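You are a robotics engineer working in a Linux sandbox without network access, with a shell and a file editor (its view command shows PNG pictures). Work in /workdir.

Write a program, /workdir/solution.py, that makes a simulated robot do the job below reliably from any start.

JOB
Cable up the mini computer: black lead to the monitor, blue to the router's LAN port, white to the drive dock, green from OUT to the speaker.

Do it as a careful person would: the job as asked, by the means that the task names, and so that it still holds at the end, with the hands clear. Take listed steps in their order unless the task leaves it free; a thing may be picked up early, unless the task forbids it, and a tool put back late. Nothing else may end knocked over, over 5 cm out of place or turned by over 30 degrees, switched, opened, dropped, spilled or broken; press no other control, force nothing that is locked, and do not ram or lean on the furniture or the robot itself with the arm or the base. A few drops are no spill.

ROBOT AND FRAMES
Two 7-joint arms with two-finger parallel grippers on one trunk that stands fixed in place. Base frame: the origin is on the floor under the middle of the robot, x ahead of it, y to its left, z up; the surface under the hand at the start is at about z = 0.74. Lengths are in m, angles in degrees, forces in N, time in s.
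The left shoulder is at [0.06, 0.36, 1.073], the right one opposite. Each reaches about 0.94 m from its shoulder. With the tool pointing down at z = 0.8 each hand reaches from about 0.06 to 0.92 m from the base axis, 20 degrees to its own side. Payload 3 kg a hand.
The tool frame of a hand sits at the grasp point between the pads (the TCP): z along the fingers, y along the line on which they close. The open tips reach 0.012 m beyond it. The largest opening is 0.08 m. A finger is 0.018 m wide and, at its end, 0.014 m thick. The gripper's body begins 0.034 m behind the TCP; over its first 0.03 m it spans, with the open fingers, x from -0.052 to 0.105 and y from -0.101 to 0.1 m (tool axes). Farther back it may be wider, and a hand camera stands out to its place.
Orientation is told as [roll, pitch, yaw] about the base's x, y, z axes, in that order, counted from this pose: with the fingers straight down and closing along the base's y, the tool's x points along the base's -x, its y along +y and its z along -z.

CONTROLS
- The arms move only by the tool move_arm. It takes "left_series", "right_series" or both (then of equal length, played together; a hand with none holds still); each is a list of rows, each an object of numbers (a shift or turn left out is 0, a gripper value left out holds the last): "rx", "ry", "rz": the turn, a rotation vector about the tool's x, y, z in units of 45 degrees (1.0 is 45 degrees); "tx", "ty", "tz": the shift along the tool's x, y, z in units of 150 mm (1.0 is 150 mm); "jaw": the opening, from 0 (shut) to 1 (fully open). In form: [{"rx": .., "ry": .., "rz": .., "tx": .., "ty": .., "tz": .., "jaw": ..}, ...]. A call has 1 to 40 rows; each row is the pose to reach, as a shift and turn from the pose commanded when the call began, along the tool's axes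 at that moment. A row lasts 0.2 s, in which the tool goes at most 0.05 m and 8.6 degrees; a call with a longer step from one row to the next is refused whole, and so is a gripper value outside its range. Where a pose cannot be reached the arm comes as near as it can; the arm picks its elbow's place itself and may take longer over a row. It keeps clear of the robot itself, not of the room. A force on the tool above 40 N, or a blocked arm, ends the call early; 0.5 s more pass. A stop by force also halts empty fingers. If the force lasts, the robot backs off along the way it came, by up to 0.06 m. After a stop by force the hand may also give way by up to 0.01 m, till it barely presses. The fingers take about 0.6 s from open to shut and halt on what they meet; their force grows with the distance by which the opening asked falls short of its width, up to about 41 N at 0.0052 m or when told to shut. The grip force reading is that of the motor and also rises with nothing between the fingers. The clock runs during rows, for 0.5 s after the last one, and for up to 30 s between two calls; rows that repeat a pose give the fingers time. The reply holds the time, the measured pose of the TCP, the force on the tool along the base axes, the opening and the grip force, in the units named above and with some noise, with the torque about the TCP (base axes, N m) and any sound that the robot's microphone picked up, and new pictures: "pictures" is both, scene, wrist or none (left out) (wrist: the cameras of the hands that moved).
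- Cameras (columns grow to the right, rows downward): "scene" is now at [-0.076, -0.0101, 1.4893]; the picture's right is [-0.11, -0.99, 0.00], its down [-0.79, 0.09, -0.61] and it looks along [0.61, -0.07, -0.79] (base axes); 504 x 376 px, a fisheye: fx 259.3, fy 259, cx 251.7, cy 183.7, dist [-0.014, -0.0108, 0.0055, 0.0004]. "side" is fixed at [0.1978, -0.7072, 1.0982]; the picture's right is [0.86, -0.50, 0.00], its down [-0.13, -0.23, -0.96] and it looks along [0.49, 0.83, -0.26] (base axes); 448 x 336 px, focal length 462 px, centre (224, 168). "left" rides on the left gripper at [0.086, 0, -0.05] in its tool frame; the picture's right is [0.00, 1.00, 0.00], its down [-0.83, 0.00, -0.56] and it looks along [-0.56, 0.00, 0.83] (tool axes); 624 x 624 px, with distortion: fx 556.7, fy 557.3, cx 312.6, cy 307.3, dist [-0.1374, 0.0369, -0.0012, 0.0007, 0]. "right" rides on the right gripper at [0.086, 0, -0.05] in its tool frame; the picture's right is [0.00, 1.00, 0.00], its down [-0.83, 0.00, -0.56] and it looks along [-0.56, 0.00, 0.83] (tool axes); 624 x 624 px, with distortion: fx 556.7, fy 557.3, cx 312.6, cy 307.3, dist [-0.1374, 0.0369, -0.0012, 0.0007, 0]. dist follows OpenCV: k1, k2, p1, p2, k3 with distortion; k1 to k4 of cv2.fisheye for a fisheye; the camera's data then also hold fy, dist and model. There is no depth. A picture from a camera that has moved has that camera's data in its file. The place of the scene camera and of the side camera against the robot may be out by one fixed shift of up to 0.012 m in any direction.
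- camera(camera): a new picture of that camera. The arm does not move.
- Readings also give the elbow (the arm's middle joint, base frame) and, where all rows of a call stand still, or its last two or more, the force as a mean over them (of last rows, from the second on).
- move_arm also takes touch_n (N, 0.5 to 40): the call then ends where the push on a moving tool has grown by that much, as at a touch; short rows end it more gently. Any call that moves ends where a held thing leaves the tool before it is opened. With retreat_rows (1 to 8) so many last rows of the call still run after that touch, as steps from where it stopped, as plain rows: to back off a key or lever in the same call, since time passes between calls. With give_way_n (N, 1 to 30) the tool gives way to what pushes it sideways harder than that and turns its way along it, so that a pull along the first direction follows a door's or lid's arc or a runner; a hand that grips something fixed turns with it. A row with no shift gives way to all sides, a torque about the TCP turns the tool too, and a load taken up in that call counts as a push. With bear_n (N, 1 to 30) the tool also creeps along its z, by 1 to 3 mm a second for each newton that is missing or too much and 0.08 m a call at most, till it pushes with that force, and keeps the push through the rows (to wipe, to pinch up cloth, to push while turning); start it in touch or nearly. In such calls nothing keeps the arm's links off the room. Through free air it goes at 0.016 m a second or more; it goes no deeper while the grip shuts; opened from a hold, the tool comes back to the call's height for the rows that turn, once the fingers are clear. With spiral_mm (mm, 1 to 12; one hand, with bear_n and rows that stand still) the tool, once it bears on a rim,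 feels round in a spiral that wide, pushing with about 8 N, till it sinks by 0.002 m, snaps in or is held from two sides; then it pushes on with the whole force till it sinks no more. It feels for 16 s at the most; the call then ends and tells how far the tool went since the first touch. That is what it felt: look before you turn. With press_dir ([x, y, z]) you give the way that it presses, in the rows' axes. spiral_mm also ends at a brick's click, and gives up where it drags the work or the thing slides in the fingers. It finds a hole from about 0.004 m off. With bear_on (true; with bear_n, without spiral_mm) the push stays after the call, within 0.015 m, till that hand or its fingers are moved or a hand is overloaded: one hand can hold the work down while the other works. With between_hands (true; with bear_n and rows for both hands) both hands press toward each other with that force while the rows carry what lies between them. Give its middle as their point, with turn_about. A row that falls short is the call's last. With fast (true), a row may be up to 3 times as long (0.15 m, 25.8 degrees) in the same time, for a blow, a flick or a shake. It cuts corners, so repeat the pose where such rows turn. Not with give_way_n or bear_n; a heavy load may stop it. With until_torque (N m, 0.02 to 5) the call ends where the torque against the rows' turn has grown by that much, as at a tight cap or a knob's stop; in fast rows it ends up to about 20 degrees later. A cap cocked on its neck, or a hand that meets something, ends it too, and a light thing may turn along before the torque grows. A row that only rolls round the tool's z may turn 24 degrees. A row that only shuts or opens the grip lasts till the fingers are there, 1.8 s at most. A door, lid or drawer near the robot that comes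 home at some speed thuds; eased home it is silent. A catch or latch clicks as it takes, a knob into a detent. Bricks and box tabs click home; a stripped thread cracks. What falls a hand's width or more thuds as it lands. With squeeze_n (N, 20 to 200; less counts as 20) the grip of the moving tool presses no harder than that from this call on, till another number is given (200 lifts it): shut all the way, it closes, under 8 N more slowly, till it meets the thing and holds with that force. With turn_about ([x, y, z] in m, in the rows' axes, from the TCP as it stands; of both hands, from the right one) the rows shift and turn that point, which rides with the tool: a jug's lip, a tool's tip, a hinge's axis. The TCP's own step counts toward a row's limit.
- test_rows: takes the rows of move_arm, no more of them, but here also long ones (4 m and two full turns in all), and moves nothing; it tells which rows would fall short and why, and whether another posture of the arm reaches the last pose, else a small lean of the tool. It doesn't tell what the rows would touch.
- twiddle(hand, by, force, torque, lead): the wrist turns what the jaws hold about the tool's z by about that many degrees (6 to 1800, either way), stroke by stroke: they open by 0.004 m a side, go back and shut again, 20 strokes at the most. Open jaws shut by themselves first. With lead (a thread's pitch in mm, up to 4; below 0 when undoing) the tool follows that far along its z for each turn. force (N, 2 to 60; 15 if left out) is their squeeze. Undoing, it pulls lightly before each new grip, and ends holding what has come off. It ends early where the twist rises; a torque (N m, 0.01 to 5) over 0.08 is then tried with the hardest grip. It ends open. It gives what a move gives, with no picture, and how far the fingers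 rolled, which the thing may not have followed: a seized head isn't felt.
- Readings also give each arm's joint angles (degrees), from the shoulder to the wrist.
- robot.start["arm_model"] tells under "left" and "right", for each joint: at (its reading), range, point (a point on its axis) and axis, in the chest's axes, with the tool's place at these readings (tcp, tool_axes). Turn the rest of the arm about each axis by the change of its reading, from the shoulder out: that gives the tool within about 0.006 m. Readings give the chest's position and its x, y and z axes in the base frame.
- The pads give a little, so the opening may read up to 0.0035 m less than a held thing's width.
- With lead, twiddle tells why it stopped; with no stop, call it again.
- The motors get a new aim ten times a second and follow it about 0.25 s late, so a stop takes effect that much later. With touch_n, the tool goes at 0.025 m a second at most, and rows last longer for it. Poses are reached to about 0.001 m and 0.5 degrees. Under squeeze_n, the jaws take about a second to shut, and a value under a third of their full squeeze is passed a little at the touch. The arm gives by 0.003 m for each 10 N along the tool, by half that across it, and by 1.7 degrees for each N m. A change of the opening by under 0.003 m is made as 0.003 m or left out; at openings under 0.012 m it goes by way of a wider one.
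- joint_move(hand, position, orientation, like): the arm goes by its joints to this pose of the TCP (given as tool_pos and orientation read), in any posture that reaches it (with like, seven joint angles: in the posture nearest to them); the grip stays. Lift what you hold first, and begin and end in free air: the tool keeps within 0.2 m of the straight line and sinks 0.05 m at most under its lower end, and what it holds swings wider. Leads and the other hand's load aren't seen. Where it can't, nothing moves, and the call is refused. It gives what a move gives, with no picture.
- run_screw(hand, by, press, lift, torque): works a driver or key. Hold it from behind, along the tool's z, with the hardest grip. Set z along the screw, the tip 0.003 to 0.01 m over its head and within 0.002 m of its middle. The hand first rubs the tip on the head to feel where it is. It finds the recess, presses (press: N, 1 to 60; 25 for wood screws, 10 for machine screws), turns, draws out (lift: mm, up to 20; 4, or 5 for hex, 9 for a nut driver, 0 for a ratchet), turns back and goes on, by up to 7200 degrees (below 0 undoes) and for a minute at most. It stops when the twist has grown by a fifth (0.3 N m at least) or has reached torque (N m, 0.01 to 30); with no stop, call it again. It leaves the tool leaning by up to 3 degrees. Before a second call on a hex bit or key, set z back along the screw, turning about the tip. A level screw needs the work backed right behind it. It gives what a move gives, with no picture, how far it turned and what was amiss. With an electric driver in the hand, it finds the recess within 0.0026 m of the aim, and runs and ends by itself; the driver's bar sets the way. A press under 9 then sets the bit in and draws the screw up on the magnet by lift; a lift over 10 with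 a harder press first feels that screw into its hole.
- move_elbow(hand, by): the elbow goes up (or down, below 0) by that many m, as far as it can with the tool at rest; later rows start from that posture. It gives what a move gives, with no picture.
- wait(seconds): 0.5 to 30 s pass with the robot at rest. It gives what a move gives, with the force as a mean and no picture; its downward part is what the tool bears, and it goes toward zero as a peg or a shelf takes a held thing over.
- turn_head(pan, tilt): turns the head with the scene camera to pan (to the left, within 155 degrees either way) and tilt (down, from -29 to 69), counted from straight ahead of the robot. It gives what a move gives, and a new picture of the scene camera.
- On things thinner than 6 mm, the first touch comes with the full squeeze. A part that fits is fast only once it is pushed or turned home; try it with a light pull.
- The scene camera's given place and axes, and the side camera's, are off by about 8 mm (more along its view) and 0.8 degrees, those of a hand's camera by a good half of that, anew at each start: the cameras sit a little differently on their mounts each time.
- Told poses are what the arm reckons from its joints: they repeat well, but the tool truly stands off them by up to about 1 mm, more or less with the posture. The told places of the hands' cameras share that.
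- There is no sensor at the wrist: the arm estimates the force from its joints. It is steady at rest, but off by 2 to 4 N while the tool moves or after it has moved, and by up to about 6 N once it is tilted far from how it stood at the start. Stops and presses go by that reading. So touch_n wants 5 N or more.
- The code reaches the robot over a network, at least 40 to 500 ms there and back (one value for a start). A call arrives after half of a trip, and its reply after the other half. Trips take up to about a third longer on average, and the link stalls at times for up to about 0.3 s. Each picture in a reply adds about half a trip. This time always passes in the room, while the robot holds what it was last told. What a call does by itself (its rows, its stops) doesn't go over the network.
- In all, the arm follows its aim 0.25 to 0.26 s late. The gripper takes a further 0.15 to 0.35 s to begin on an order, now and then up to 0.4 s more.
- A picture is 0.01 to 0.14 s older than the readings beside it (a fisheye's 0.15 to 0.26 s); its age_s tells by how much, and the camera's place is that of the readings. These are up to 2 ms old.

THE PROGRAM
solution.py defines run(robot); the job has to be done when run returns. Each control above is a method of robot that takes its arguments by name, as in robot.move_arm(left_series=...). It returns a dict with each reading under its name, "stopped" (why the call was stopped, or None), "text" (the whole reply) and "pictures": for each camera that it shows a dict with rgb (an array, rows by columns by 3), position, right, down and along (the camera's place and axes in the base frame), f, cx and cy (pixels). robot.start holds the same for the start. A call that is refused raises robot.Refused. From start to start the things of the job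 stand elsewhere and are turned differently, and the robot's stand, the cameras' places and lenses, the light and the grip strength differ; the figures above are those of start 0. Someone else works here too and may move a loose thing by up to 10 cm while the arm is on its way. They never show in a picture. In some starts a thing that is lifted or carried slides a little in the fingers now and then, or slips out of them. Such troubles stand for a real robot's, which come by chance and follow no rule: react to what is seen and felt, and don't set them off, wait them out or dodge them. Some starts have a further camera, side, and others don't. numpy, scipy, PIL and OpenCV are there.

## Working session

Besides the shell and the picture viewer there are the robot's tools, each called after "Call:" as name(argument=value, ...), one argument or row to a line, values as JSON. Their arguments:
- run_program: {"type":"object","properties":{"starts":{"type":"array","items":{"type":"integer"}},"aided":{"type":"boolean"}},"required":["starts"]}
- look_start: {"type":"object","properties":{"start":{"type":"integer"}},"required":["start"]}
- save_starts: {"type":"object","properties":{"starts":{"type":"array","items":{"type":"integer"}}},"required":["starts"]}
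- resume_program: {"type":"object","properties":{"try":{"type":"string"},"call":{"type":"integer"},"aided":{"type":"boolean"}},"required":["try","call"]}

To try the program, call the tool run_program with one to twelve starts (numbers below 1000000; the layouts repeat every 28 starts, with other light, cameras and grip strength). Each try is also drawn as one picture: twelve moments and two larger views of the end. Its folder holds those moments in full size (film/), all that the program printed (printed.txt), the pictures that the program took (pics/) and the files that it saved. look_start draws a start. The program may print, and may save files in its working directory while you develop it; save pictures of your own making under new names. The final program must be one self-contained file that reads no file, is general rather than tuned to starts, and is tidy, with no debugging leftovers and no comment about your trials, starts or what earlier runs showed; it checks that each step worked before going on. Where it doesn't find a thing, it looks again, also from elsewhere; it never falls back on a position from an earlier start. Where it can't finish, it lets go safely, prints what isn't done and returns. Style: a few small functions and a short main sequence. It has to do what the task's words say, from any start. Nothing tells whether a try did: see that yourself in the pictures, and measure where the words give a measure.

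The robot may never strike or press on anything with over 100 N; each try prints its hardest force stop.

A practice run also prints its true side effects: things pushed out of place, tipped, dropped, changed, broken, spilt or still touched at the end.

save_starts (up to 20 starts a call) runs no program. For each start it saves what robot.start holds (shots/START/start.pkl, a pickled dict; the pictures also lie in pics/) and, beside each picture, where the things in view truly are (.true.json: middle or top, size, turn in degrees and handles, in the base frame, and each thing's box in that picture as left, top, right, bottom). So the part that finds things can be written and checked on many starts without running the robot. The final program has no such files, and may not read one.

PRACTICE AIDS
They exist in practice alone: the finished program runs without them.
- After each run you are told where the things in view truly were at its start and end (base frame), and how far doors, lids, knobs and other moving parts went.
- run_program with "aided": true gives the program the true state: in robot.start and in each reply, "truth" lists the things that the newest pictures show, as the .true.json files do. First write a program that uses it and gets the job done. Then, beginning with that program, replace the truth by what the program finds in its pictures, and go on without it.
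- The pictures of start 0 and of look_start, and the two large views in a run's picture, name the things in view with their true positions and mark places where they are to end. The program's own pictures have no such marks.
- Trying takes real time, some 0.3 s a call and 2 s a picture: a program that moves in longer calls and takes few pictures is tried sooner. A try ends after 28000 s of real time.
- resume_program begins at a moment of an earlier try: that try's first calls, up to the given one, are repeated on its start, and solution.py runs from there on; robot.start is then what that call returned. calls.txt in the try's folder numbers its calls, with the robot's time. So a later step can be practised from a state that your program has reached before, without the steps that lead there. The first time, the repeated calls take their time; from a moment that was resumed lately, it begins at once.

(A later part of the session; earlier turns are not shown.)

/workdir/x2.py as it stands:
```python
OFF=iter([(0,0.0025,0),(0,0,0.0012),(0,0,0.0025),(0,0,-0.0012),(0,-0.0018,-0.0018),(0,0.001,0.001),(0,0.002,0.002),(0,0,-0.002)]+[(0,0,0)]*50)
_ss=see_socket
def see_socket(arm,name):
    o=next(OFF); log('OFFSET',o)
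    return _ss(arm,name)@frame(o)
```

```bash
cd /workdir && wc -l src/*.py dev.py x2.py && cat src/a_geo.py
```

```text
  205 src/a_geo.py
  134 src/b_plug.py
  217 src/c_arm.py
  195 src/d_job.py
   78 dev.py
    5 x2.py
  834 total
"""Cable up the mini computer with four leads, using the hand cameras.

Lengths are in metres and angles in degrees; poses are 4 x 4 matrices.
Board frame: x = 0 at the device faces, x into them, y to the left, z = 0 on the mat.
Plug frame: origin in the middle of the body's front face, x along the nose, z up.
"""
from collections import namedtuple
from itertools import product

import cv2
import numpy as np
from numpy.linalg import inv, norm
from scipy.ndimage import gaussian_filter1d, map_coordinates
from scipy.optimize import least_squares
from scipy.spatial.transform import Rotation

# ---------------------------------------------------------------- the things
Socket = namedtuple("Socket", "y width height")          # height 0: a round hole
Lead = namedtuple("Lead", "name width height nose hue push sockets")

SOCKETS = {
    "monitor": Socket(0.312, 0.0145, 0.0052),
    "router WAN": Socket(0.184, 0.0123, 0.0086),
    "router LAN": Socket(0.140, 0.0123, 0.0086),
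    "computer VIDEO": Socket(0.066, 0.0145, 0.0052),
    "computer NET": Socket(0.032, 0.0123, 0.0086),
    "computer USB": Socket(-0.002, 0.0126, 0.0052),
    "computer OUT": Socket(-0.036, 0.0042, 0),
    "computer MIC": Socket(-0.068, 0.0042, 0),
    "drive dock": Socket(-0.165, 0.0126, 0.0052),
    "speaker": Socket(-0.295, 0.0042, 0),
}
# nose: length, width, height; hue: the weights of log red, green and blue that set the plug off from the mat
LEADS = [
    Lead("black", 0.020, 0.012, (0.009, 0.014, 0.0046), (1.5, -1.25, -1.25), 28, ("monitor", "computer VIDEO")),
    Lead("blue", 0.015, 0.014, (0.013, 0.0117, 0.008), (0, -1.5, 1.5), 22, ("router LAN", "computer NET")),
    Lead("white", 0.017, 0.011, (0.009, 0.012, 0.0046), (2, -0.5, -0.5), 22, ("drive dock", "computer USB")),
    Lead("green", 0.011, 0.011, (0.014, 0.0035, 0.0035), (0, 1.5, -1.5), 22, ("speaker", "computer OUT")),
]
BODY, RELIEF, SOCKET_Z = 0.030, 0.010, 0.034
MAT_Z, MAT_FRONT, MAT_SIDE = 0.746, -0.197, 0.42
DEVICES = [(0.26, 0.364, 0.062), (0.11, 0.214, 0.062), (-0.09, 0.09, 0.062),      # y from, y to, height
           (-0.217, -0.113, 0.062), (-0.345, -0.245, 0.15)]


# ---------------------------------------------------------------- geometry
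def frame(place=(0, 0, 0), yaw=0, pitch=0, roll=0):
    pose = np.eye(4)
    pose[:3, :3] = Rotation.from_euler("xyz", [roll, pitch, yaw], degrees=True).as_matrix()
    pose[:3, 3] = place
    return pose


def hand_frame(place, yaw=0, tilt=0, roll=0):
    """A tool pose with the fingers down, their tips swung ahead by tilt."""
    return frame(place, yaw, -tilt, roll) @ np.diag([-1.0, 1, -1, 1])


def twist(step):
    """The pose for a shift (three numbers) and a rotation vector (three more)."""
    pose = frame(step[:3])
    pose[:3, :3] = Rotation.from_rotvec(step[3:6]).as_matrix()
    return pose


def untwist(pose):
    return np.r_[pose[:3, 3], Rotation.from_matrix(pose[:3, :3]).as_rotvec()]


def place(pose, points):
    return np.asarray(points) @ pose[:3, :3].T + pose[:3, 3]


def heading(pose):
    return np.degrees(np.arctan2(pose[1, 0], pose[0, 0]))


def hand_yaw(pose):
    return np.degrees(np.arctan2(-pose[0, 1], pose[1, 1]))


def between(start, end, share):
    return start @ twist(untwist(inv(start) @ end) * share)


def lattice(*axes):
    return np.stack(np.meshgrid(*axes, indexing="ij"), -1)


def camera_pose(picture):
    pose = frame(picture["position"])
    u, _, v = np.linalg.svd(np.array([picture["right"], picture["down"], picture["along"]]).T)
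    pose[:3, :3] = u @ v
    return pose


class View:
    """A picture in log colours, with the pose of its camera in the frame that points are given in."""

    def __init__(self, picture, pose):
        self.picture, self.pose = picture, pose
        self.colour = np.log(np.asarray(picture["rgb"], np.float32) + 12)

    def project(self, points, pose=None):
        local = place(inv(self.pose if pose is None else pose), points)
        lens, k = self.picture, self.picture["dist"]
        xy = local[..., :2] / np.maximum(local[..., 2:], 1e-3)
        r = np.maximum(norm(xy, axis=-1, keepdims=True), 1e-9)
        if len(k) == 4:
            a = np.arctan(r)
            xy = xy / r * a * (1 + k[0] * a ** 2 + k[1] * a ** 4 + k[2] * a ** 6 + k[3] * a ** 8)
        else:
            p = np.array([k[3], k[2]])
            xy = xy * (1 + k[0] * r ** 2 + k[1] * r ** 4 + 2 * (xy @ p)[..., None]) + p * r ** 2
        return xy * [lens["f"], lens["fy"]] + [lens["cx"], lens["cy"]]

    def at(self, pixels):
        """The log colours at a grid of pixels; NaN outside the picture."""
        pixels = np.clip(pixels, -99, 9999).astype(np.float32)
        return cv2.remap(self.colour, pixels, None, cv2.INTER_LINEAR, borderValue=(np.nan,) * 3)

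    def sample(self, points):
        return self.at(self.project(points))


# ---------------------------------------------------------------- seeing the board
def tealness(colour):
    r, g, b = np.moveaxis(colour, -1, 0)
    return np.clip((g - r - 0.1) / 0.08, 0, 1) * np.clip((0.3 - abs(b - g)) / 0.1, 0, 1) * np.clip(g - 3.9, 0, 0.2) / 0.2


def find_board(views, cell=0.004):
    """Match the teal mat's outline in base-frame views. Gives the board's pose and a score up to 1."""
    floor = lattice(np.arange(0.2, 1.3, cell), np.arange(-0.8, 0.9, cell), [MAT_Z])[:, :, 0]
    seen = np.array([tealness(view.sample(floor)) for view in views])
    teal = np.nan_to_num(np.fmax.reduce(seen), nan=0.25).astype(np.float32)
    patch = lattice(np.arange(-0.32, 0.14, cell), np.arange(-0.52, 0.52, cell), [0])[:, :, 0]
    found = []
    for yaw in np.arange(-20, 20.1, 0.5):
        x, y, _ = np.moveaxis(place(frame(yaw=-yaw), patch), -1, 0)
        outside = np.maximum(MAT_FRONT - x, abs(y) - MAT_SIDE)
        mat = (outside < 0) & (x < -0.006)
        rest = (outside > 0) & (outside < 0.04) & (x < 0.03)
        for low, high, _ in DEVICES:
            rest |= (x > -0.006) & (x < 0.05) & (y > low) & (y < high)
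        match = cv2.matchTemplate(teal, (mat / mat.sum() - rest / rest.sum()).astype(np.float32), cv2.TM_CCORR)
        i, j = np.unravel_index(match.argmax(), match.shape)
        found.append((frame(floor[i, j] - patch[0, 0], yaw), match[i, j]))
    return max(found, key=lambda f: f[1])


def find_hole(view, socket, near, window, cell=0.000125):
    """The point on the face plane, within window of near, at which the view shows this socket; or None."""
    half = np.array([socket.width, socket.height or socket.width]) / 2
    n = ((half + 0.002) / cell).astype(int)
    yz = lattice(np.arange(-n[0], n[0] + 1), np.arange(-n[1], n[1] + 1)) * cell
    rim = (abs(yz) - half).max(-1) if socket.height else norm(yz, axis=-1) - half[0]
    kernel = rim * np.exp(-(rim / 0.00045) ** 2 / 2)
    kernel /= np.where(kernel > 0, kernel[kernel > 0].sum(), -kernel[kernel < 0].sum())
    m = int(window / cell)
    grid = near + lattice([0], *(np.arange(-k - m, k + m + 1) * cell for k in n))[0]
    grey = view.sample(grid).mean(-1)
    if np.isnan(grey).any():
        return None
    match = cv2.matchTemplate(grey, kernel.astype(np.float32), cv2.TM_CCORR)
    i, j = np.unravel_index(match.argmax(), match.shape)
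    if match[i, j] < 0.1 or not (0 < i < 2 * m and 0 < j < 2 * m):
        return None
    fine = [(a - c) / (2 * (a - 2 * b + c)) for a, b, c in (match[i - 1:i + 2, j], match[i, j - 1:j + 2])]
    return near + cell * np.array([0, i + fine[0] - m, j + fine[1] - m])


def adjust_camera(shots, mount, board):
    """Fit the camera's mount and the board's pose to the sockets in (picture, tool pose) shots.

    Gives both, and the number of socket sightings that agree with them."""
    holes = np.array([(0, s.y, SOCKET_Z) for s in SOCKETS.values()])
    slack = np.array([0.005] * 3 + [0.008] * 3 + [0.01, 0.01, 0.005, 0.02])
    views = [View(picture, None) for picture, _ in shots]
    x, sightings = np.zeros(10), {}

    def fitted(x):
        step = x * slack
        return mount @ twist(step[:6]), board @ twist(np.r_[step[6:9], 0, 0, step[9]])

    def cameras(x):
        new_mount, new_board = fitted(x)
        return [inv(new_board) @ tool @ new_mount for _, tool in shots]

    def misses(x):
        at = [view.project(holes, pose) for view, pose in zip(views, cameras(x))]
        return np.concatenate([at[v][h] - pixel for (v, h), pixel in sightings.items()] + [x / 3])

    everyone = range(len(views))
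    for chosen, window, spread in [([v], 0.014 if v == 0 else 0.009, 3) for v in everyone] + \
            [(everyone, 0.004, 1.5), (everyone, 0.002, 0.8)]:
        for v in chosen:
            views[v].pose = cameras(x)[v]
            for h, socket in enumerate(SOCKETS.values()):
                sightings.pop((v, h), None)
                hole = find_hole(views[v], socket, holes[h], window)
                if hole is not None:
                    sightings[v, h] = views[v].project(hole)
        x = least_squares(misses, x, loss="soft_l1" if spread > 2 else "cauchy", f_scale=spread).x
    return *fitted(x), int((norm(misses(x)[:-10].reshape(-1, 2), axis=1) < 1.2).sum())
```

```bash
cd /workdir && cat src/b_plug.py
```

```text
# ---------------------------------------------------------------- seeing the plugs
METAL_HUE = (2.4, -1.2, -1.2)
MAT_GRID = lattice(np.arange(-0.32, -0.005, 0.001), np.arange(-0.5, 0.5, 0.001), [0.005])[:, :, 0]
# how far a guessed pose may be off: along x, y, z and about x, y, z
ON_MAT = (0.01, 0.01, 0.0001, 0.3, 0.3, 20)
IN_HAND = (0.0015, 0.0003, 0.002, 3, 5, 0.3)
IN_SOCKET = (0.005, 0.0015, 0.0005, 1, 2, 2)


def loft(*rings):
    """Points round a row of rounded rectangles, each given as x, width, height and corner radius."""
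    angle = np.radians(np.add.outer([0, 90, 180, 270], [0.1, 30, 60, 89.9]).ravel())
    way = np.c_[np.cos(angle), np.sin(angle)]
    return np.concatenate([np.c_[np.full(16, x), np.sign(way) * (np.array([w, h]) / 2 - r) + r * way]
                           for x, w, h, r in rings])


def plug_parts(lead, nose=True):
    """The convex parts of a plug, each with the colour weights that show it (None: it only hides others)."""
    w, h, tail = lead.width, lead.height, -BODY - RELIEF
    end = (w - 0.0014, h - 0.0014, 0.0013)
    parts = [(loft((0, *end), (-0.0007, w, h, 0.002), (0.0007 - BODY, w, h, 0.002), (-BODY, *end)), lead.hue),
             (loft((-BODY, 0.008, 0.008, 0.004), (tail, 0.0055, 0.0055, 0.00275)), lead.hue),
             (loft((tail, 0.004, 0.004, 0.002), (tail - 0.01, 0.006, 0.006, 0.003)), None)]
    if nose:
        length, w, h = lead.nose
        parts.append((loft((0, w, h, 0.001), (length, w, h, 0.001)), METAL_HUE))
    return parts


def outline(view, pose, parts, covers):
    """The plug's visible outline: points (plug frame), outward normals in the picture, and colour weights."""
    clouds = [place(pose, cloud) for cloud, _ in parts] + list(covers)
    pixels = [view.project(cloud).astype(np.float32) for cloud in clouds]
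    hulls = [cv2.convexHull(p, returnPoints=False)[:, 0] for p in pixels]
    shapes = [p[hull] for p, hull in zip(pixels, hulls)]
    hides_beyond = [0] * len(parts) + [norm(cover - view.pose[:3, 3], axis=1).min() + 0.008 for cover in covers]
    found = []
    for k, (cloud, hue) in enumerate(parts):
        if hue is None:
            continue
        ring = np.r_[hulls[k], hulls[k][0]]
        run = np.r_[0, np.cumsum(norm(np.diff(pixels[k][ring], axis=0), axis=1))]
        along = np.arange(0, run[-1], 3.0)
        points = np.array([np.interp(along, run, axis) for axis in cloud[ring].T]).T
        sides = np.diff(pixels[k][ring], axis=0)[np.searchsorted(run, along, "right") - 1]
        normals = sides[:, ::-1] * [1, -1] / norm(sides, axis=1, keepdims=True)
        ranges = norm(place(pose, points) - view.pose[:3, 3], axis=1)
        for point, normal, pixel, far in zip(points, normals, view.project(place(pose, points)).tolist(), ranges):
            if not any(far > hides_beyond[other] and cv2.pointPolygonTest(shape, pixel, True) > -2
                       for other, shape in enumerate(shapes) if other != k):
                found.append([*point, *normal, *hue])
    return np.split(np.reshape(found, (-1, 8)), [3, 5], axis=1)


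def find_edges(view, pixels, normals, hues, reach):
    """For each outline point: how far out the best edge lies (pixels), and how strong it is."""
    steps = np.arange(-reach - 3, reach + 3.1, 0.5)
    at = (pixels[:, None] + steps[:, None] * normals[:, None]).astype(np.float32)
    side = (normals[:, None, ::-1] * [1, -1]).astype(np.float32)
    colour = np.mean([view.at(at + k * side) for k in (-1, 0, 1)], axis=0)
    fall = np.nan_to_num(-2 * gaussian_filter1d((colour * hues[:, None]).sum(-1), 2, order=1))
    best = 5 + (fall * np.exp(-(steps / reach) ** 2 / 2))[:, 5:-5].argmax(1)
    a, b, c = (fall[np.arange(len(best)), best + k] for k in (-1, 0, 1))
    return steps[best] + 0.5 * np.clip((a - c) / np.minimum(2 * (a - 2 * b + c), -1e-6), -1, 1), b


def fit_plug(view, parts, guess, slack, reaches=(14, 10, 6, 4, 2.5), covers=()):
    """Fit a plug's outline near a guessed pose. Gives the pose and the share of the outline that lies on edges."""
    slack, x, score = np.r_[slack[:3], np.radians(slack[3:])], np.zeros(6), 0
    middle = frame((-BODY / 2, 0, 0))

    def pose(step):
        return guess @ middle @ twist(step * slack) @ inv(middle)

    def moved(step):
        return ((view.project(place(pose(step), points)) - pixels) * normals).sum(1)

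    for reach in reaches:
        points, normals, hues = outline(view, pose(x), parts, covers)
        if not 12 < len(points) < 2000:
            return guess, 0
        pixels = view.project(place(pose(x), points))
        out, strength = find_edges(view, pixels, normals, hues, reach)
        weight = np.clip(strength / 0.1, 0, 1)
        slope = np.array([moved(x + 0.001 * e) for e in np.eye(6)]).T / 0.001
        change = np.zeros(6)
        for spread in np.geomspace(reach, reach / 4, 5):
            w = weight / (1 + ((slope @ change - out) / spread) ** 2) / spread
            change = np.linalg.solve(slope.T * w @ slope + np.eye(6), slope.T * w @ out - x)
        x = x + change
        score = np.mean(weight * (abs(moved(x) - out) < 1.5))
    return pose(x), score


class Survey:
    """What a board-frame view shows on the mat: the loose plugs as (lead, pose), and where anything lies."""

    def __init__(self, view):
        colour = view.sample(MAT_GRID)
        teal = (np.nan_to_num(tealness(colour)) > 0.9).astype(np.float32)
        mat = np.median(colour[teal > 0], axis=0) if teal.any() else np.nan
        r, g, b = cv2.split(cv2.GaussianBlur(np.nan_to_num(colour - mat), (0, 0), 0.7))
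        light = g - cv2.GaussianBlur(g * teal, (0, 0), 10) / (cv2.GaussianBlur(teal, (0, 0), 10) + 0.001)
        blue, green = b - g > 0.2, (b - g < -0.25) & (r - g < 0.15)
        grey = (r - g > 0.14) & ~blue & ~green
        masks = {"black": grey & (light < 0.15), "blue": blue, "green": green,
                 "white": grey & (light > 0) & (b - g > -0.1)}
        self.taken = (blue | green | grey | np.isnan(colour[..., 0])).astype(float)
        self.plugs = [(lead, pose) for lead in LEADS for pose in find_plugs(view, lead, masks[lead.name])]

    def clutter(self, points):
        """The share of these places at which the mat is not seen bare."""
        cells = (points - MAT_GRID[0, 0])[:, :2].T / 0.001
        return map_coordinates(self.taken, cells, order=0, cval=1).mean()


def find_plugs(view, lead, mask):
    """The poses of the plugs at the thick places of a lead's colour mask."""
    disc = cv2.getStructuringElement(cv2.MORPH_ELLIPSE, (9, 9))
    count, labels = cv2.connectedComponents(cv2.morphologyEx(mask.astype(np.uint8), cv2.MORPH_OPEN, disc))
    parts, plugs = plug_parts(lead), []
    for blob in (MAT_GRID[labels == k] for k in range(1, count)):
        x, y, _ = blob.mean(0)
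        if not 120 < len(blob) < 2500 or x > -0.018:
            continue
        guesses = [frame((x, y, lead.height / 2), yaw) @ frame((BODY / 2, 0, 0)) for yaw in range(0, 360, 30)]
        tries = sorted((fit_plug(view, parts, guess, ON_MAT, (14, 8, 4)) for guess in guesses), key=lambda t: -t[1])
        pose, score = max((fit_plug(view, parts, t[0], ON_MAT, (6, 4, 2.5)) for t in tries[:3]), key=lambda t: t[1])
        if score > 0.55:
            plugs.append(pose)
    return plugs
```

```bash
cd /workdir && cat src/c_arm.py
```

```text
# ---------------------------------------------------------------- room for the hand
ACROSS = np.linspace(-1, 1, 5)
HAND = np.concatenate([part.reshape(-1, 3) for part in (
    lattice(0.021 * ACROSS, np.linspace(-0.088, 0.088, 23), [-0.034]),             # the gripper's body
    lattice(0.021 * ACROSS, [-0.101, 0.101], [-0.045, -0.07]),
    lattice([-0.052, -0.04, -0.029], 0.018 * ACROSS, [-0.045, -0.082]),            # the box on its far side
    lattice([0.095], 0.021 * ACROSS, [-0.049]),                                    # the camera
    lattice([0.11], 0.021 * ACROSS, [-0.069]))])


def finger_points(opening, heights=(0.012, 0.004, -0.005)):
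    sideways = opening / 2 + np.array([0, 0.0035, 0.007, 0.0105, 0.014])
    return lattice(0.009 * ACROSS, np.r_[-sideways, sideways], heights).reshape(-1, 3)


def box(pose, low, high):
    """A thing that stands on the mat, from its frame and its corners (x, y) and (x, y, top) in that frame."""
    return inv(pose), np.array([*low, -1]), np.array(high)


def plug_box(lead, pose):
    return box(pose, (-BODY - RELIEF / 2, -lead.width / 2), (lead.nose[0], lead.width / 2, lead.height / 2))


EQUIPMENT = [box(np.eye(4), (0, low), (0.1, high, top)) for low, high, top in DEVICES] + [
    box(np.eye(4), (-0.007, -0.35), (0, 0.37, 0.008)),                             # the cradles' lips
    box(np.eye(4), (0.06, -0.35), (0.1, 0.37, 0.2))]                               # screen, aerials, drive


def clearance(points, things):
    gaps = [1]
    for into, low, high in things:
        local = place(into, points)
        gaps.append(np.maximum(low - local, local - high).max(1).min())
    return min(gaps)


# ---------------------------------------------------------------- the arms
class Trouble(Exception):
    """A step did not work out."""


class Arm:
    """One arm with its camera. Its poses are given in the board frame."""

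    def __init__(self, robot, side, board):
        self.robot, self.side, self.board, self.reading = robot, side, board, robot.start
        self.sign = 1 if side == "left" else -1
        self.shoulder = np.add(robot.start["chest position"], (0.06, 0.36 * self.sign, 0))
        self.mount = inv(self.base_pose()) @ camera_pose(robot.start["pictures"][side])
        self.other = None
        self.parked = self.calibrated = False
        self.lead = self.held = None          # the lead in the fingers, and its plug's pose in the tool frame

    def read(self, name):
        return np.array(self.reading[f"{self.side}_{name}"])

    def base_pose(self):
        roll, pitch, yaw = self.read("orientation")
        return hand_frame(self.read("tool_pos"), yaw, -pitch, roll)

    def pose(self):
        return inv(self.board) @ self.base_pose()

    def shifted(self, x=0, y=0, z=0):
        return frame((x, y, z)) @ self.pose()

    def send(self, rows, **options):
        self.reading = self.robot.move_arm(**{self.side + "_series": rows}, **options)
        return self.reading

    def grip(self, opening):
        self.send([{"jaw": opening / 0.08}] * 3)

    def move(self, *poses, step=0.035, jaw=None, **options):
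        """Go through the poses. Unless a touch is expected, being stopped or falling short raises Trouble."""
        path = [self.pose()]
        for pose in poses:
            change = untwist(inv(path[-1]) @ pose)
            count = int(max(norm(change[:3]) / step, np.degrees(norm(change[3:])) / 7)) + 1
            path += [between(path[-1], pose, k / count) for k in range(1, count + 1)]
        for first in range(1, len(path), 39):
            rows = [untwist(inv(self.pose()) @ pose) / np.repeat([0.15, np.pi / 4], 3) for pose in path[first:first + 39]]
            rows = [dict(zip(("tx", "ty", "tz", "rx", "ry", "rz"), row.tolist())) for row in rows + rows[-1:]]
            reply = self.send([row if jaw is None else {**row, "jaw": jaw / 0.08} for row in rows], **options)
            miss = untwist(inv(self.pose()) @ path[first:first + 39][-1])
            if reply["stopped"] or norm(miss[:3]) > 0.008 or norm(miss[3:]) > 0.06:
                if "touch_n" in options:
                    return
                raise Trouble(f"the {self.side} arm did not get there ({reply['stopped'] or 'out of reach'})")

    def travel(self, pose, **options):
        """Go there over the top of everything on the mat, with the other arm out of the way."""
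        self.other.park()
        self.parked = False
        self.move(*self.route(pose), **options)

    def route(self, pose):
        ends = [self.pose(), pose.copy()]
        for end in ends:
            end[0, 3], end[2, 3] = min(end[0, 3], -0.075), max(end[2, 3], 0.11)
        if abs(hand_yaw(ends[0]) - hand_yaw(ends[1])) > 150:
            ends.insert(1, hand_frame((ends[0] + ends[1])[:3, 3] / 2, (hand_yaw(ends[0]) + hand_yaw(ends[1])) / 2))
        return [*ends, pose]

    def park(self):
        if not self.parked:
            self.move(*self.route(inv(self.board) @ hand_frame((0.48, 0.34 if self.sign > 0 else -0.42, 1.1))))
            self.parked = True

    def snap(self):
        return self.robot.camera(camera=self.side)["pictures"][self.side]

    def look(self):
        return View(self.snap(), self.pose() @ self.mount)

    def aimed(self, target, distance, yaw=0, tilt=0, roll=0):
        """The tool pose from which the camera looks straight at the target."""
        pose = hand_frame((0, 0, 0), yaw, tilt, roll)
        return frame(target - place(pose @ self.mount, (0, 0, distance))) @ pose

    def strain(self, pose):
        """How hard a pose is to reach; above 1 it is beyond the arm's length or the turn of its wrist."""
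        pose = self.board @ pose
        wrist = place(pose, (0, 0, -0.207)) - self.shoulder
        along = wrist @ pose[:3, 2]
        turn = (hand_yaw(pose) - np.degrees(np.arctan2(wrist[1], wrist[0]))) * self.sign
        return max(np.hypot(along, np.sqrt(wrist @ wrist - along ** 2) - 0.088) / 0.7, turn / 108, turn / -150)


def calibrate(arm):
    """Find the board from above, then fit the camera's mount to the sockets as seen from several sides."""
    for attempt in range(3):
        arm.travel(arm.aimed((-0.1, (0.24 - 0.06 * attempt) * arm.sign, 0), 0.5, tilt=-10), jaw=0.08)
        board, score = find_board([View(arm.snap(), arm.base_pose() @ arm.mount)])
        if score > 0.3:
            arm.board = board
        shots = []
        for y, distance, yaw, tilt, roll in ((0.07, 0.28, 0, 33, 0), (0.02, 0.17, 0, 28, 0), (0.07, 0.25, 35, 20, 0),
                                             (0.07, 0.27, 0, 15, 20), (0.07, 0.25, -35, 20, 0), (0.09, 0.3, 0, 0, 0)):
            arm.move(arm.aimed((0, y * arm.sign, SOCKET_Z + 0.008), distance, yaw, tilt, roll * arm.sign))
            shots.append((arm.snap(), arm.base_pose()))
        mount, board, agreeing = adjust_camera(shots, arm.mount, arm.board)
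        if agreeing >= 20:
            arm.mount, arm.board = mount, board
            return
    raise Trouble(f"the {arm.side} camera did not find the sockets")


# ---------------------------------------------------------------- choosing a grip
Grasp = namedtuple("Grasp", "cost arm pose opening firm")      # firm: good for plugging in, not just for shifting


def seat(name):
    return frame((0, SOCKETS[name].y, SOCKET_Z))


def firm_style(name):
    """The hand's tilt and how far back it may hold the plug. The tall speaker needs the hand leant further back."""
    return (30, (0.023,)) if name == "speaker" else (15, (0.018, 0.021, 0.015))


def grip_pose(plug, lead, back, tilt, roll=0, opening=0.02, tip_gap=0.0015, flip=0):
    """The tool pose that holds a plug `back` behind its front, with the fingertips just above its underside."""
    pose = frame(plug[:3, 3], heading(plug)) @ frame((-back, 0, 0.002), roll=roll) @ hand_frame((0, 0, 0), flip, tilt)
    lowest = place(pose, finger_points(opening, [0.012]))[:, 2].min()
    return pose @ frame((0, 0, (plug[2, 3] - lead.height / 2 + tip_gap - lowest) / pose[2, 2]))


def grip_options(plug, lead, name):
    """Ways to hold a plug as (cost, pose, opening, firm). Near the devices the hand must roll away from them."""
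    tilt, backs = firm_style(name)
    firm = product(backs, [tilt], range(-6, 7), [0.0015], [0], [True])
    loose = product((0.015, 0.022, 0.009), (0, 10), range(-20, 21, 4), (0.001, 0.0045), (0, 180), [False])
    for (back, tilt, roll, tip_gap, flip, is_firm), play in product([*firm, *loose], (0.003, 0.005, 0.008)):
        opening = lead.width + play + 0.005 * abs(np.sin(np.radians(roll)))
        cost = 0.25 * abs(roll) + 300 * abs(back - backs[0]) + 1000 * tip_gap - 250 * min(play, 0.006)
        cost += 0 if is_firm else 15 + 0.1 * tilt + flip / 90
        yield cost, grip_pose(plug, lead, back, tilt, roll, opening, tip_gap, flip), opening, is_firm


def choose_grasp(arms, survey, lead, plug, name):
    """The best way for one of the arms to take this plug; None if there is no room for any."""
    others = [plug_box(*thing) for thing in survey.plugs if thing[1] is not plug]
    others += [plug_box(other, seat(used)) for other in LEADS for used in other.sockets if used in PLUGGED]
    grasps = []
    for cost, pose, opening, firm in grip_options(plug, lead, name):
        hand_room = clearance(place(pose, HAND), EQUIPMENT + others)
        finger_room = clearance(place(pose, finger_points(opening)), EQUIPMENT + others)
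        if hand_room < 0.002 or finger_room < -0.001:
            continue
        tips = place(pose, finger_points(opening + 0.002, [0.012]))
        cost += 100 * survey.clutter(tips) * (1 if tips[:, 2].min() < 0.003 else 0.3)
        cost -= 1000 * (min(hand_room, 0.004) + min(finger_room, 0.003))
        for arm in arms:
            strain = max(arm.strain(pose), arm.strain(seat(name) @ inv(plug) @ pose) if firm else 0)
            if strain < 1:
                grasps.append(Grasp(cost + 10 * max(strain, 0.85), arm, pose, opening, firm))
    return min(grasps, key=lambda grasp: grasp.cost, default=None)


def choose_spot(arm, survey, lead, plug, name):
    """A bare place near a held plug where it can lie so that a hand can then take it firmly."""
    tilt, backs = firm_style(name)
    ground = lattice(np.arange(-0.042, 0.012, 0.003), np.arange(-0.03, 0.031, 0.003), [0]).reshape(-1, 3)
    held, spots = inv(arm.pose()) @ plug, []
    for x, y, yaw in product((-0.09, -0.105, -0.12, -0.135), np.arange(-0.12, 0.121, 0.015), range(-90, 91, 30)):
        spot = frame((x, np.clip(plug[1, 3] + y, -0.35, 0.35), lead.height / 2), yaw)
        regrip = grip_pose(spot, lead, backs[0], tilt)
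        strain = min(max(a.strain(regrip), a.strain(seat(name) @ inv(spot) @ regrip)) for a in (arm, arm.other))
        room = min(clearance(place(pose, HAND), EQUIPMENT) for pose in (regrip, spot @ inv(held)))
        cost = 200 * survey.clutter(place(spot, ground)) + 100 * norm((spot - plug)[:2, 3]) + 0.05 * abs(yaw)
        cost += 500 * (max(strain - 0.96, 0) + max(arm.strain(spot @ inv(held)) - 0.98, 0)) + 5000 * max(0.012 - room, 0)
        spots.append((cost, spot))
    return min(spots, key=lambda spot: spot[0])[1]
```

```bash
cd /workdir && cat src/d_job.py dev.py x2.py mk.sh
```

```text
# ---------------------------------------------------------------- handling a plug
PLUGGED = set()


def middle(plug):
    return place(plug, (-BODY / 2, 0, 0))


def look_over(arm, target, distance, yaw=0, tilt=-10):
    arm.travel(arm.aimed((*target[:2], 0), distance, yaw, tilt), jaw=0.03)
    return Survey(arm.look())


def search(arms, lead, name):
    """Look over the mat, from one place after another, for a plug of this lead that can be taken."""
    side = np.sign(SOCKETS[lead.sockets[0]].y)
    for y, x, yaw in [(y * side, x, yaw) for x, yaw in ((-0.11, 0), (-0.15, 30)) for y in (0.08, 0.28, -0.08, -0.28)]:
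        arm = arms[0] if y > 0 else arms[1]
        survey = look_over(arm, (x, y), 0.36, -yaw * arm.sign, -5)
        choices = [(choose_grasp(arms, survey, lead, plug, name), plug) for owner, plug in survey.plugs if owner is lead]
        choices = [(not grasp.firm, norm((plug - seat(name))[:3, 3]), grasp, plug) for grasp, plug in choices if grasp]
        if choices:
            return *min(choices, key=lambda choice: choice[:2])[2:], survey
    raise Trouble(f"no loose {lead.name} plug was seen that could be taken")


def check_grip(arm):
    if not -0.0025 < arm.read("finger_gap") - arm.lead.width < 0.0005:
        raise Trouble(f"the {arm.lead.name} plug is not between the fingers")


def take(arm, lead, plug, grasp):
    """Come down over the plug, make sure that it is still there, and shut the jaws on it."""
    arm.move(frame((0, 0, 0.06)) @ grasp.pose, frame((0, 0, 0.03)) @ grasp.pose, jaw=grasp.opening)
    seen, score = fit_plug(arm.look(), plug_parts(lead, nose=False), plug, (0.001, 0.001, 0.0005, 0.3, 1, 2))
    if score < 0.4 or (abs(place(inv(plug), middle(seen))[:2] + (BODY / 2, 0)) > (0.005, 0.0015)).any():
        raise Trouble(f"the {lead.name} plug has moved")
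    arm.move(frame((0, 0, 0.014)) @ grasp.pose, step=0.01)
    arm.move(grasp.pose, step=0.004, touch_n=7)
    if arm.pose()[2, 3] > grasp.pose[2, 3] + 0.0025:
        raise Trouble("the fingers came down on something")
    arm.lead, arm.held = lead, inv(grasp.pose) @ plug
    arm.grip(0)
    check_grip(arm)


def carry(arm, *plug_poses):
    arm.move(*[pose @ inv(arm.held) for pose in plug_poses], step=0.022)
    check_grip(arm)


def lift(arm):
    """Raise the held plug off the mat and draw it back to where the hand can turn."""
    plug = arm.pose() @ arm.held
    up = frame((0, 0, 0.024)) @ plug
    carry(arm, frame((0, 0, 0.012)) @ plug, up, frame((min(-0.115 - middle(plug)[0], 0), 0, 0.005)) @ up)


def let_go(arm):
    """Open just enough to free the plug, and rise."""
    if arm.lead:
        arm.grip(max(arm.read("finger_gap") + 0.0045, 0.0155))
    arm.lead = arm.held = None
    arm.move(arm.shifted(z=0.022), arm.shifted(x=-0.02, z=0.05), step=0.02)


def lay_down(arm, spot):
    carry(arm, frame((0, 0, 0.028)) @ spot)
    arm.move(frame((0, 0, 0.001)) @ spot @ inv(arm.held), step=0.006, touch_n=7)
    let_go(arm)


def fetch(arms, lead, name):
    """Take a loose plug of this lead in a firm grip, first shifting it if it lies badly. Gives the arm."""
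    for _ in range(4):
        grasp, plug, overview = search(arms, lead, name)
        arm = grasp.arm
        survey = look_over(arm, middle(plug), 0.22, hand_yaw(grasp.pose))
        near = [pose for owner, pose in survey.plugs if owner is lead and norm(middle(pose) - middle(plug)) < 0.015]
        grasp = choose_grasp([arm], survey, lead, near[0], name) if near else None
        if grasp is None:
            continue
        take(arm, lead, near[0], grasp)
        spot = None if grasp.firm else choose_spot(arm, overview, lead, near[0], name)
        lift(arm)
        if grasp.firm:
            return arm
        lay_down(arm, spot)
    raise Trouble(f"no firm grip on the {lead.name} plug")


def see_in_hand(arm):
    """Measure how the plug sits in the fingers, with the mat behind it."""
    y = (arm.pose() @ arm.held)[1, 3]
    carry(arm, frame((-0.105, y, 0.03), pitch=30))
    half = arm.read("finger_gap") / 2
    pads = [lattice([-0.009, 0.009], [side * half, side * 0.03], [-0.006, 0.012]).reshape(-1, 3) for side in (-1, 1)]
    held, score = fit_plug(View(arm.snap(), arm.mount), plug_parts(arm.lead, nose=False), arm.held, IN_HAND, covers=pads)
    if score < 0.4:
        raise Trouble(f"the {arm.lead.name} plug sits askew in the fingers")
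    arm.held = held


def see_socket(arm, name):
    """Measure the pose that the plug must reach, by looking at the socket from both its sides."""
    nominal, sightings = seat(name)[:3, 3], []
    for side in (1, -1):
        arm.move(hand_frame(nominal + (-0.085, 0.03 * side * arm.sign, 0.044), tilt=28), step=0.022)
        view = arm.look()
        hole = find_hole(view, SOCKETS[name], nominal, 0.006)
        if hole is not None:
            sightings.append((view, view.project(hole)))
    if not sightings:
        raise Trouble(f"the {name} socket was not seen")
    fit = least_squares(lambda d: np.concatenate([v.project(nominal + d) - at for v, at in sightings] + [d[:1] * 500]),
                        np.zeros(3), x_scale=0.001)
    return frame(nominal + fit.x)


def is_fast(arm, socket):
    """Whether the held plug is all the way in and stays there under a light pull."""
    home = arm.pose()
    if (inv(socket) @ home @ arm.held)[0, 3] < -0.004:
        return False
    arm.move(arm.shifted(x=-0.0035), step=0.002, touch_n=15)
    if home[0, 3] - arm.pose()[0, 3] > 0.0025:
        return False
    arm.move(arm.shifted(x=0.002))
    return True


def insert(arm, name):
    """Bring the held plug to the socket and push it in; if it meets the rim, feel for the hole."""
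    see_in_hand(arm)
    y = (arm.pose() @ arm.held)[1, 3]
    carry(arm, frame((-0.095, y, 0.045)), frame((-0.085, SOCKETS[name].y, 0.048)))
    socket, nose = see_socket(arm, name), arm.lead.nose[0]
    if clearance(place(socket @ inv(arm.held), HAND), EQUIPMENT) < 0.001:
        raise Trouble("the hand would touch the device")
    for gap in (0.015, 0.007, 0.003):
        carry(arm, socket @ frame((-nose - gap, 0, 0)))
    arm.move(arm.shifted(x=nose + 0.016), step=0.0015, touch_n=arm.lead.push)
    if not is_fast(arm, socket):
        arm.send([{}] * 3, bear_n=30, spiral_mm=3, press_dir=arm.pose()[0, :3].tolist())
        if not is_fast(arm, socket):
            raise Trouble(f"the {arm.lead.name} plug did not go into the {name}")
    let_go(arm)


def recover(arm):
    """Put down whatever the hand still holds, and raise it."""
    if arm.lead and arm.read("finger_gap") > 0.003:
        if arm.pose()[2, 3] > 0.028:
            arm.move(arm.shifted(x=min(-0.125 - arm.pose()[0, 3], 0)), step=0.01, touch_n=15)
            arm.move(hand_frame((*arm.pose()[:2, 3], 0.016), hand_yaw(arm.pose()), 15), step=0.006, touch_n=7)
    if arm.lead or arm.pose()[2, 3] < 0.08:
        let_go(arm)


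def is_seated(arms, lead, name):
    """Whether a look from above shows this lead's plug all the way in the socket."""
    pose = arms[0].aimed(seat(name)[:3, 3] + (-0.02, 0, 0), 0.24, tilt=-10)
    arm = min(arms, key=lambda a: a.strain(pose) - 0.05 * (not a.parked))
    arm.travel(arm.aimed(seat(name)[:3, 3] + (-0.02, 0, 0), 0.24, tilt=-10))
    plug, score = fit_plug(arm.look(), plug_parts(lead, nose=False), seat(name), IN_SOCKET)
    return score > 0.4 and plug[0, 3] > -0.002


def connect(arms, lead, name):
    for _ in range(6):
        try:
            insert(fetch(arms, lead, name), name)
            PLUGGED.add(name)
            return is_seated(arms, lead, name)
        except Trouble as trouble:
            print(f"{lead.name} lead to {name}: {trouble}")
            for arm in arms:
                recover(arm)
    return False


def run(robot):
    board, _ = find_board([View(p, camera_pose(p)) for name, p in robot.start["pictures"].items() if name != "side"])
    arms = left, right = Arm(robot, "left", board), Arm(robot, "right", board)
    left.other, right.other = right, left
    calibrate(right)
    left.board = right.board
    calibrate(left)
    for lead in LEADS:
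        for name in lead.sockets:
            print(lead.name, name, connect(arms, lead, name))
    for arm in arms:
        arm.park()


# ================================================================ development wrapper
import pickle, time, traceback
np.set_printoptions(precision=1,suppress=True,linewidth=200)
LOG=open('log.txt','a')
def log(*a): print(*a,file=LOG,flush=True)
def pz(P): 
    r=Rotation.from_matrix(P[:3,:3]).as_euler('xyz',degrees=True)
    return '(%.1f %.1f %.1f | %.1f %.1f %.1f)'%(*(P[:3,3]*1000),*r)
def tz(P): return pz(P@np.diag([-1.,1,-1,1]))
STATE={'n':0,'calls':0,'truth':None}
class Spy:
    def __init__(s,r): s._r=r; s.start=r.start; s.Refused=r.Refused
    def __getattr__(s,k):
        f=getattr(s._r,k)
        def g(**kw):
            STATE['calls']+=1
            L=f(**kw)
            if L.get('truth'): STATE['truth']=L['truth']
            return L
        return g
_send=Arm.send
def send(self,rows,**o):
    L=_send(self,rows,**o)
    extra=[l for l in L['text'].split('\n') if not l.startswith(('t:','left','right','chest','head','stop'))]
    F=self.board[:3,:3].T@self.read('contact_force')
    st=L['stopped'] or ''
    log(f"   #{STATE['calls']} t={L['t']:.0f}",self.side[0],len(rows),tz(self.pose()),'F',F,'gap %.1f'%(self.read('finger_gap')*1000),o.get('touch_n',''),'TOUCH' if 'changed by as much' in st else st[:200],extra or '','j',self.read('joint angles').round().astype(int)[[0,2,3,6]])
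    return L
Arm.send=send
def draw(view,parts,pose,covers=(),S=2,half=110,name='fit'):
    c=view.project(place(pose,[-0.015,0,0])).astype(int)
    pts,n,h=outline(view,pose,parts,list(covers))
    M=np.array([[S,0,-S*(c[0]-half)],[0,S,-S*(c[1]-half)]],float)
    im=cv2.warpAffine(np.ascontiguousarray(view.picture['rgb'][...,::-1]),M,(2*half*S,2*half*S),flags=cv2.INTER_CUBIC)
    for p in view.project(place(pose,pts)): cv2.circle(im,tuple(np.round((p-c+half)*S).astype(int)),1,(0,0,255),-1)
    cv2.imwrite(f"{name}_{STATE['calls']:03d}.jpg",im)
_fit=fit_plug
def fit_plug(view,parts,guess,slack,*a,**k):
    r=_fit(view,parts,guess,slack,*a,**k)
    if slack is not ON_MAT:
        kind='hand' if slack is IN_HAND else 'seat' if slack is IN_SOCKET else 'last'
        log('  fit',kind,f"#{STATE['calls']}",'change',pz(inv(guess)@r[0]),'score %.2f'%r[1])
        draw(view,parts,r[0],k.get('covers',()),name=kind)
        pickle.dump(({a:b for a,b in view.picture.items() if a!='rgb'},view.pose,parts,guess,k.get('covers',())),open(f"{kind}_{STATE['calls']:03d}.pkl",'wb'))
    return r
_sv=Survey.__init__
def sv(self,view,*a):
    _sv(self,view,*a)
    pickle.dump(({a:b for a,b in view.picture.items() if a!='rgb'},view.pose),open(f"survey_{STATE['calls']:03d}.pkl",'wb'))
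    log(f"  survey #{STATE['calls']}",[(l.name,*np.round(middle(p)[:2]*1000,1).tolist(),round(float(heading(p)))) for l,p in self.plugs])
Survey.__init__=sv
def wrap(name,show=None):
    if name not in globals(): return
    f=globals()[name]
    def g(*a,**k):
        if not show: log('>',name,*[x.name if isinstance(x,Lead) else x.side if isinstance(x,Arm) else x for x in a if isinstance(x,(str,Lead,Arm))])
        try: r=f(*a,**k)
        except Trouble as e:
            if not getattr(e,'told',0): log('!!',name,f"#{STATE['calls']}",e)
            e.told=1; raise
        if show: log('  =',name,show(r,*a))
        return r
    globals()[name]=g
wrap('find_board',lambda r,*a:(pz(r[0]),round(float(r[1]),2)))
wrap('adjust_camera',lambda r,sh,m,b:(pz(inv(m)@r[0]),pz(inv(b)@r[1]),pz(r[1]),r[2]))
wrap('see_socket',lambda r,*a:(a[1],pz(inv(seat(a[1]))@r)))
wrap('choose_grasp',lambda r,*a:r and f'{r.arm.side} {"firm" if r.firm else "loose"} cost {r.cost:.1f} {tz(r.pose)} open {r.opening*1000:.1f} strain {r.arm.strain(r.pose):.2f}')
wrap('choose_spot',lambda r,*a:pz(r))
wrap('is_fast',lambda r,arm,s,*a:(r,pz(inv(s)@arm.pose()@arm.held)))
wrap('is_seated',lambda r,*a:r)
for n in ('calibrate','take','insert','lay_down','connect','recover'): wrap(n)
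_run=run
def run(robot):
    t=time.time()
    try: _run(Spy(robot))
    finally: log('END real %.0f s'%(time.time()-t))
OFF=iter([(0,0.0025,0),(0,0,0.0012),(0,0,0.0025),(0,0,-0.0012),(0,-0.0018,-0.0018),(0,0.001,0.001),(0,0.002,0.002),(0,0,-0.002)]+[(0,0,0)]*50)
_ss=see_socket
def see_socket(arm,name):
    o=next(OFF); log('OFFSET',o)
    return _ss(arm,name)@frame(o)
#!/bin/sh
cd /workdir && cat src/a_geo.py src/b_plug.py src/c_arm.py src/d_job.py > main.py && cat main.py dev.py "$@" > solution.py && python3 -m py_compile solution.py
```

```bash
cd /workdir && ls runs | tail -8; ls runs/012_start3; cut -c1-250 runs/012_start3/log.txt; cut -c1-250 runs/012_start13/log.txt; cat runs/012_start3/printed.txt | tail -20
```

```text
006_start0
007_start0
008_start3
009_start0
010_start0
011_start0
012_start13
012_start3
calls.txt
film
film.png
log.txt
pics
printed.txt
solution.py
  = find_board ('(812.0 188.0 746.0 | 0.0 0.0 0.0)', 0.73)
> calibrate right
   #1 t=2 l 4 (-331.9 152.1 353.9 | 0.0 0.0 0.0) F [ 0.2  0.5 -0.7] gap 79.9    j [  1   1 139   2]
   #2 t=4 r 9 (-229.6 -239.1 391.3 | 0.0 10.0 -0.2) F [ 0.2  2.  -0.1] gap 79.9    j [26  3 88 29]
  = find_board ('(816.0 184.0 746.0 | 0.0 0.0 0.0)', 0.5)
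   #4 t=8 r 10 (-159.9 -68.4 154.7 | 0.1 -32.8 -0.0) F [ 0.6  0.4 -1.6] gap 79.9    j [ 49 -11  93  70]
   #6 t=10 r 5 (-53.7 -21.4 118.5 | -0.3 -28.3 0.4) F [ 1.7  0.5 -1.8] gap 79.9    j [40 -2 29 49]
   #8 t=12 r 7 (-85.9 -130.0 169.5 | 0.2 -20.5 34.8) F [ 0.3  0.8 -0.4] gap 79.9    j [11 27 82 12]
   #10 t=14 r 8 (-101.7 -42.6 178.1 | -14.5 -15.1 9.7) F [-0.6 -0.3 -1. ] gap 79.9    j [40  9 23 39]
!! calibrate #10 the right arm did not get there (out of reach)
END real 24 s
  = find_board ('(776.0 164.0 746.0 | 0.0 0.0 -6.5)', 0.87)
> calibrate right
   #1 t=2 l 6 (-314.5 141.7 353.8 | 0.0 0.0 6.5) F [-1.9 -1.5 -0.2] gap 80.2    j [  0   3 139   2]
   #2 t=4 r 7 (-229.6 -240.3 392.0 | -0.1 10.0 0.0) F [-1.  -0.6 -0.2] gap 80.2    j [ 27   5 102  37]
  = find_board ('(776.0 156.0 746.0 | 0.0 0.0 -6.5)', 0.5)
   #4 t=8 r 10 (-159.4 -69.1 155.0 | 0.1 -33.0 0.1) F [-1.6  0.5  3.6] gap 80.2    j [ 48  -7 101  86]
   #6 t=9 r 5 (-50.5 -19.4 117.5 | -0.2 -27.9 -0.0) F [-1.   1.4  2.2] gap 80.2    j [39  1 62 66]
   #8 t=12 r 7 (-86.7 -130.8 169.9 | -0.1 -20.4 35.1) F [-0.1 -0.3  1.2] gap 80.2    j [15 20 99 21]
   #10 t=14 r 8 (-103.9 -22.5 181.2 | -18.0 -14.8 3.1) F [-0.7  0.1  2.5] gap 80.2    j [44  4 34 55]
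!! calibrate #10 the right arm did not get there (out of reach)
END real 25 s
Traceback (most recent call last):
  File "solution.py", line 828, in run
    try: _run(Spy(robot))
         ~~~~^^^^^^^^^^^^
  File "solution.py", line 744, in run
    calibrate(right)
    ~~~~~~~~~^^^^^^^
  File "solution.py", line 810, in g
    try: r=f(*a,**k)
           ~^^^^^^^^
  File "solution.py", line 482, in calibrate
    arm.move(arm.aimed((0, y * arm.sign, SOCKET_Z + 0.008), distance, yaw, tilt, roll * arm.sign))
    ~~~~~~~~^^^^^^^^^^^^^^^^^^^^^^^^^^^^^^^^^^^^^^^^^^^^^^^^^^^^^^^^^^^^^^^^^^^^^^^^^^^^^^^^^^^^^^
  File "solution.py", line 431, in move
    raise Trouble(f"the {self.side} arm did not get there ({reply['stopped'] or 'out of reach'})")
<run_path>.Trouble: the right arm did not get there (out of reach)
```

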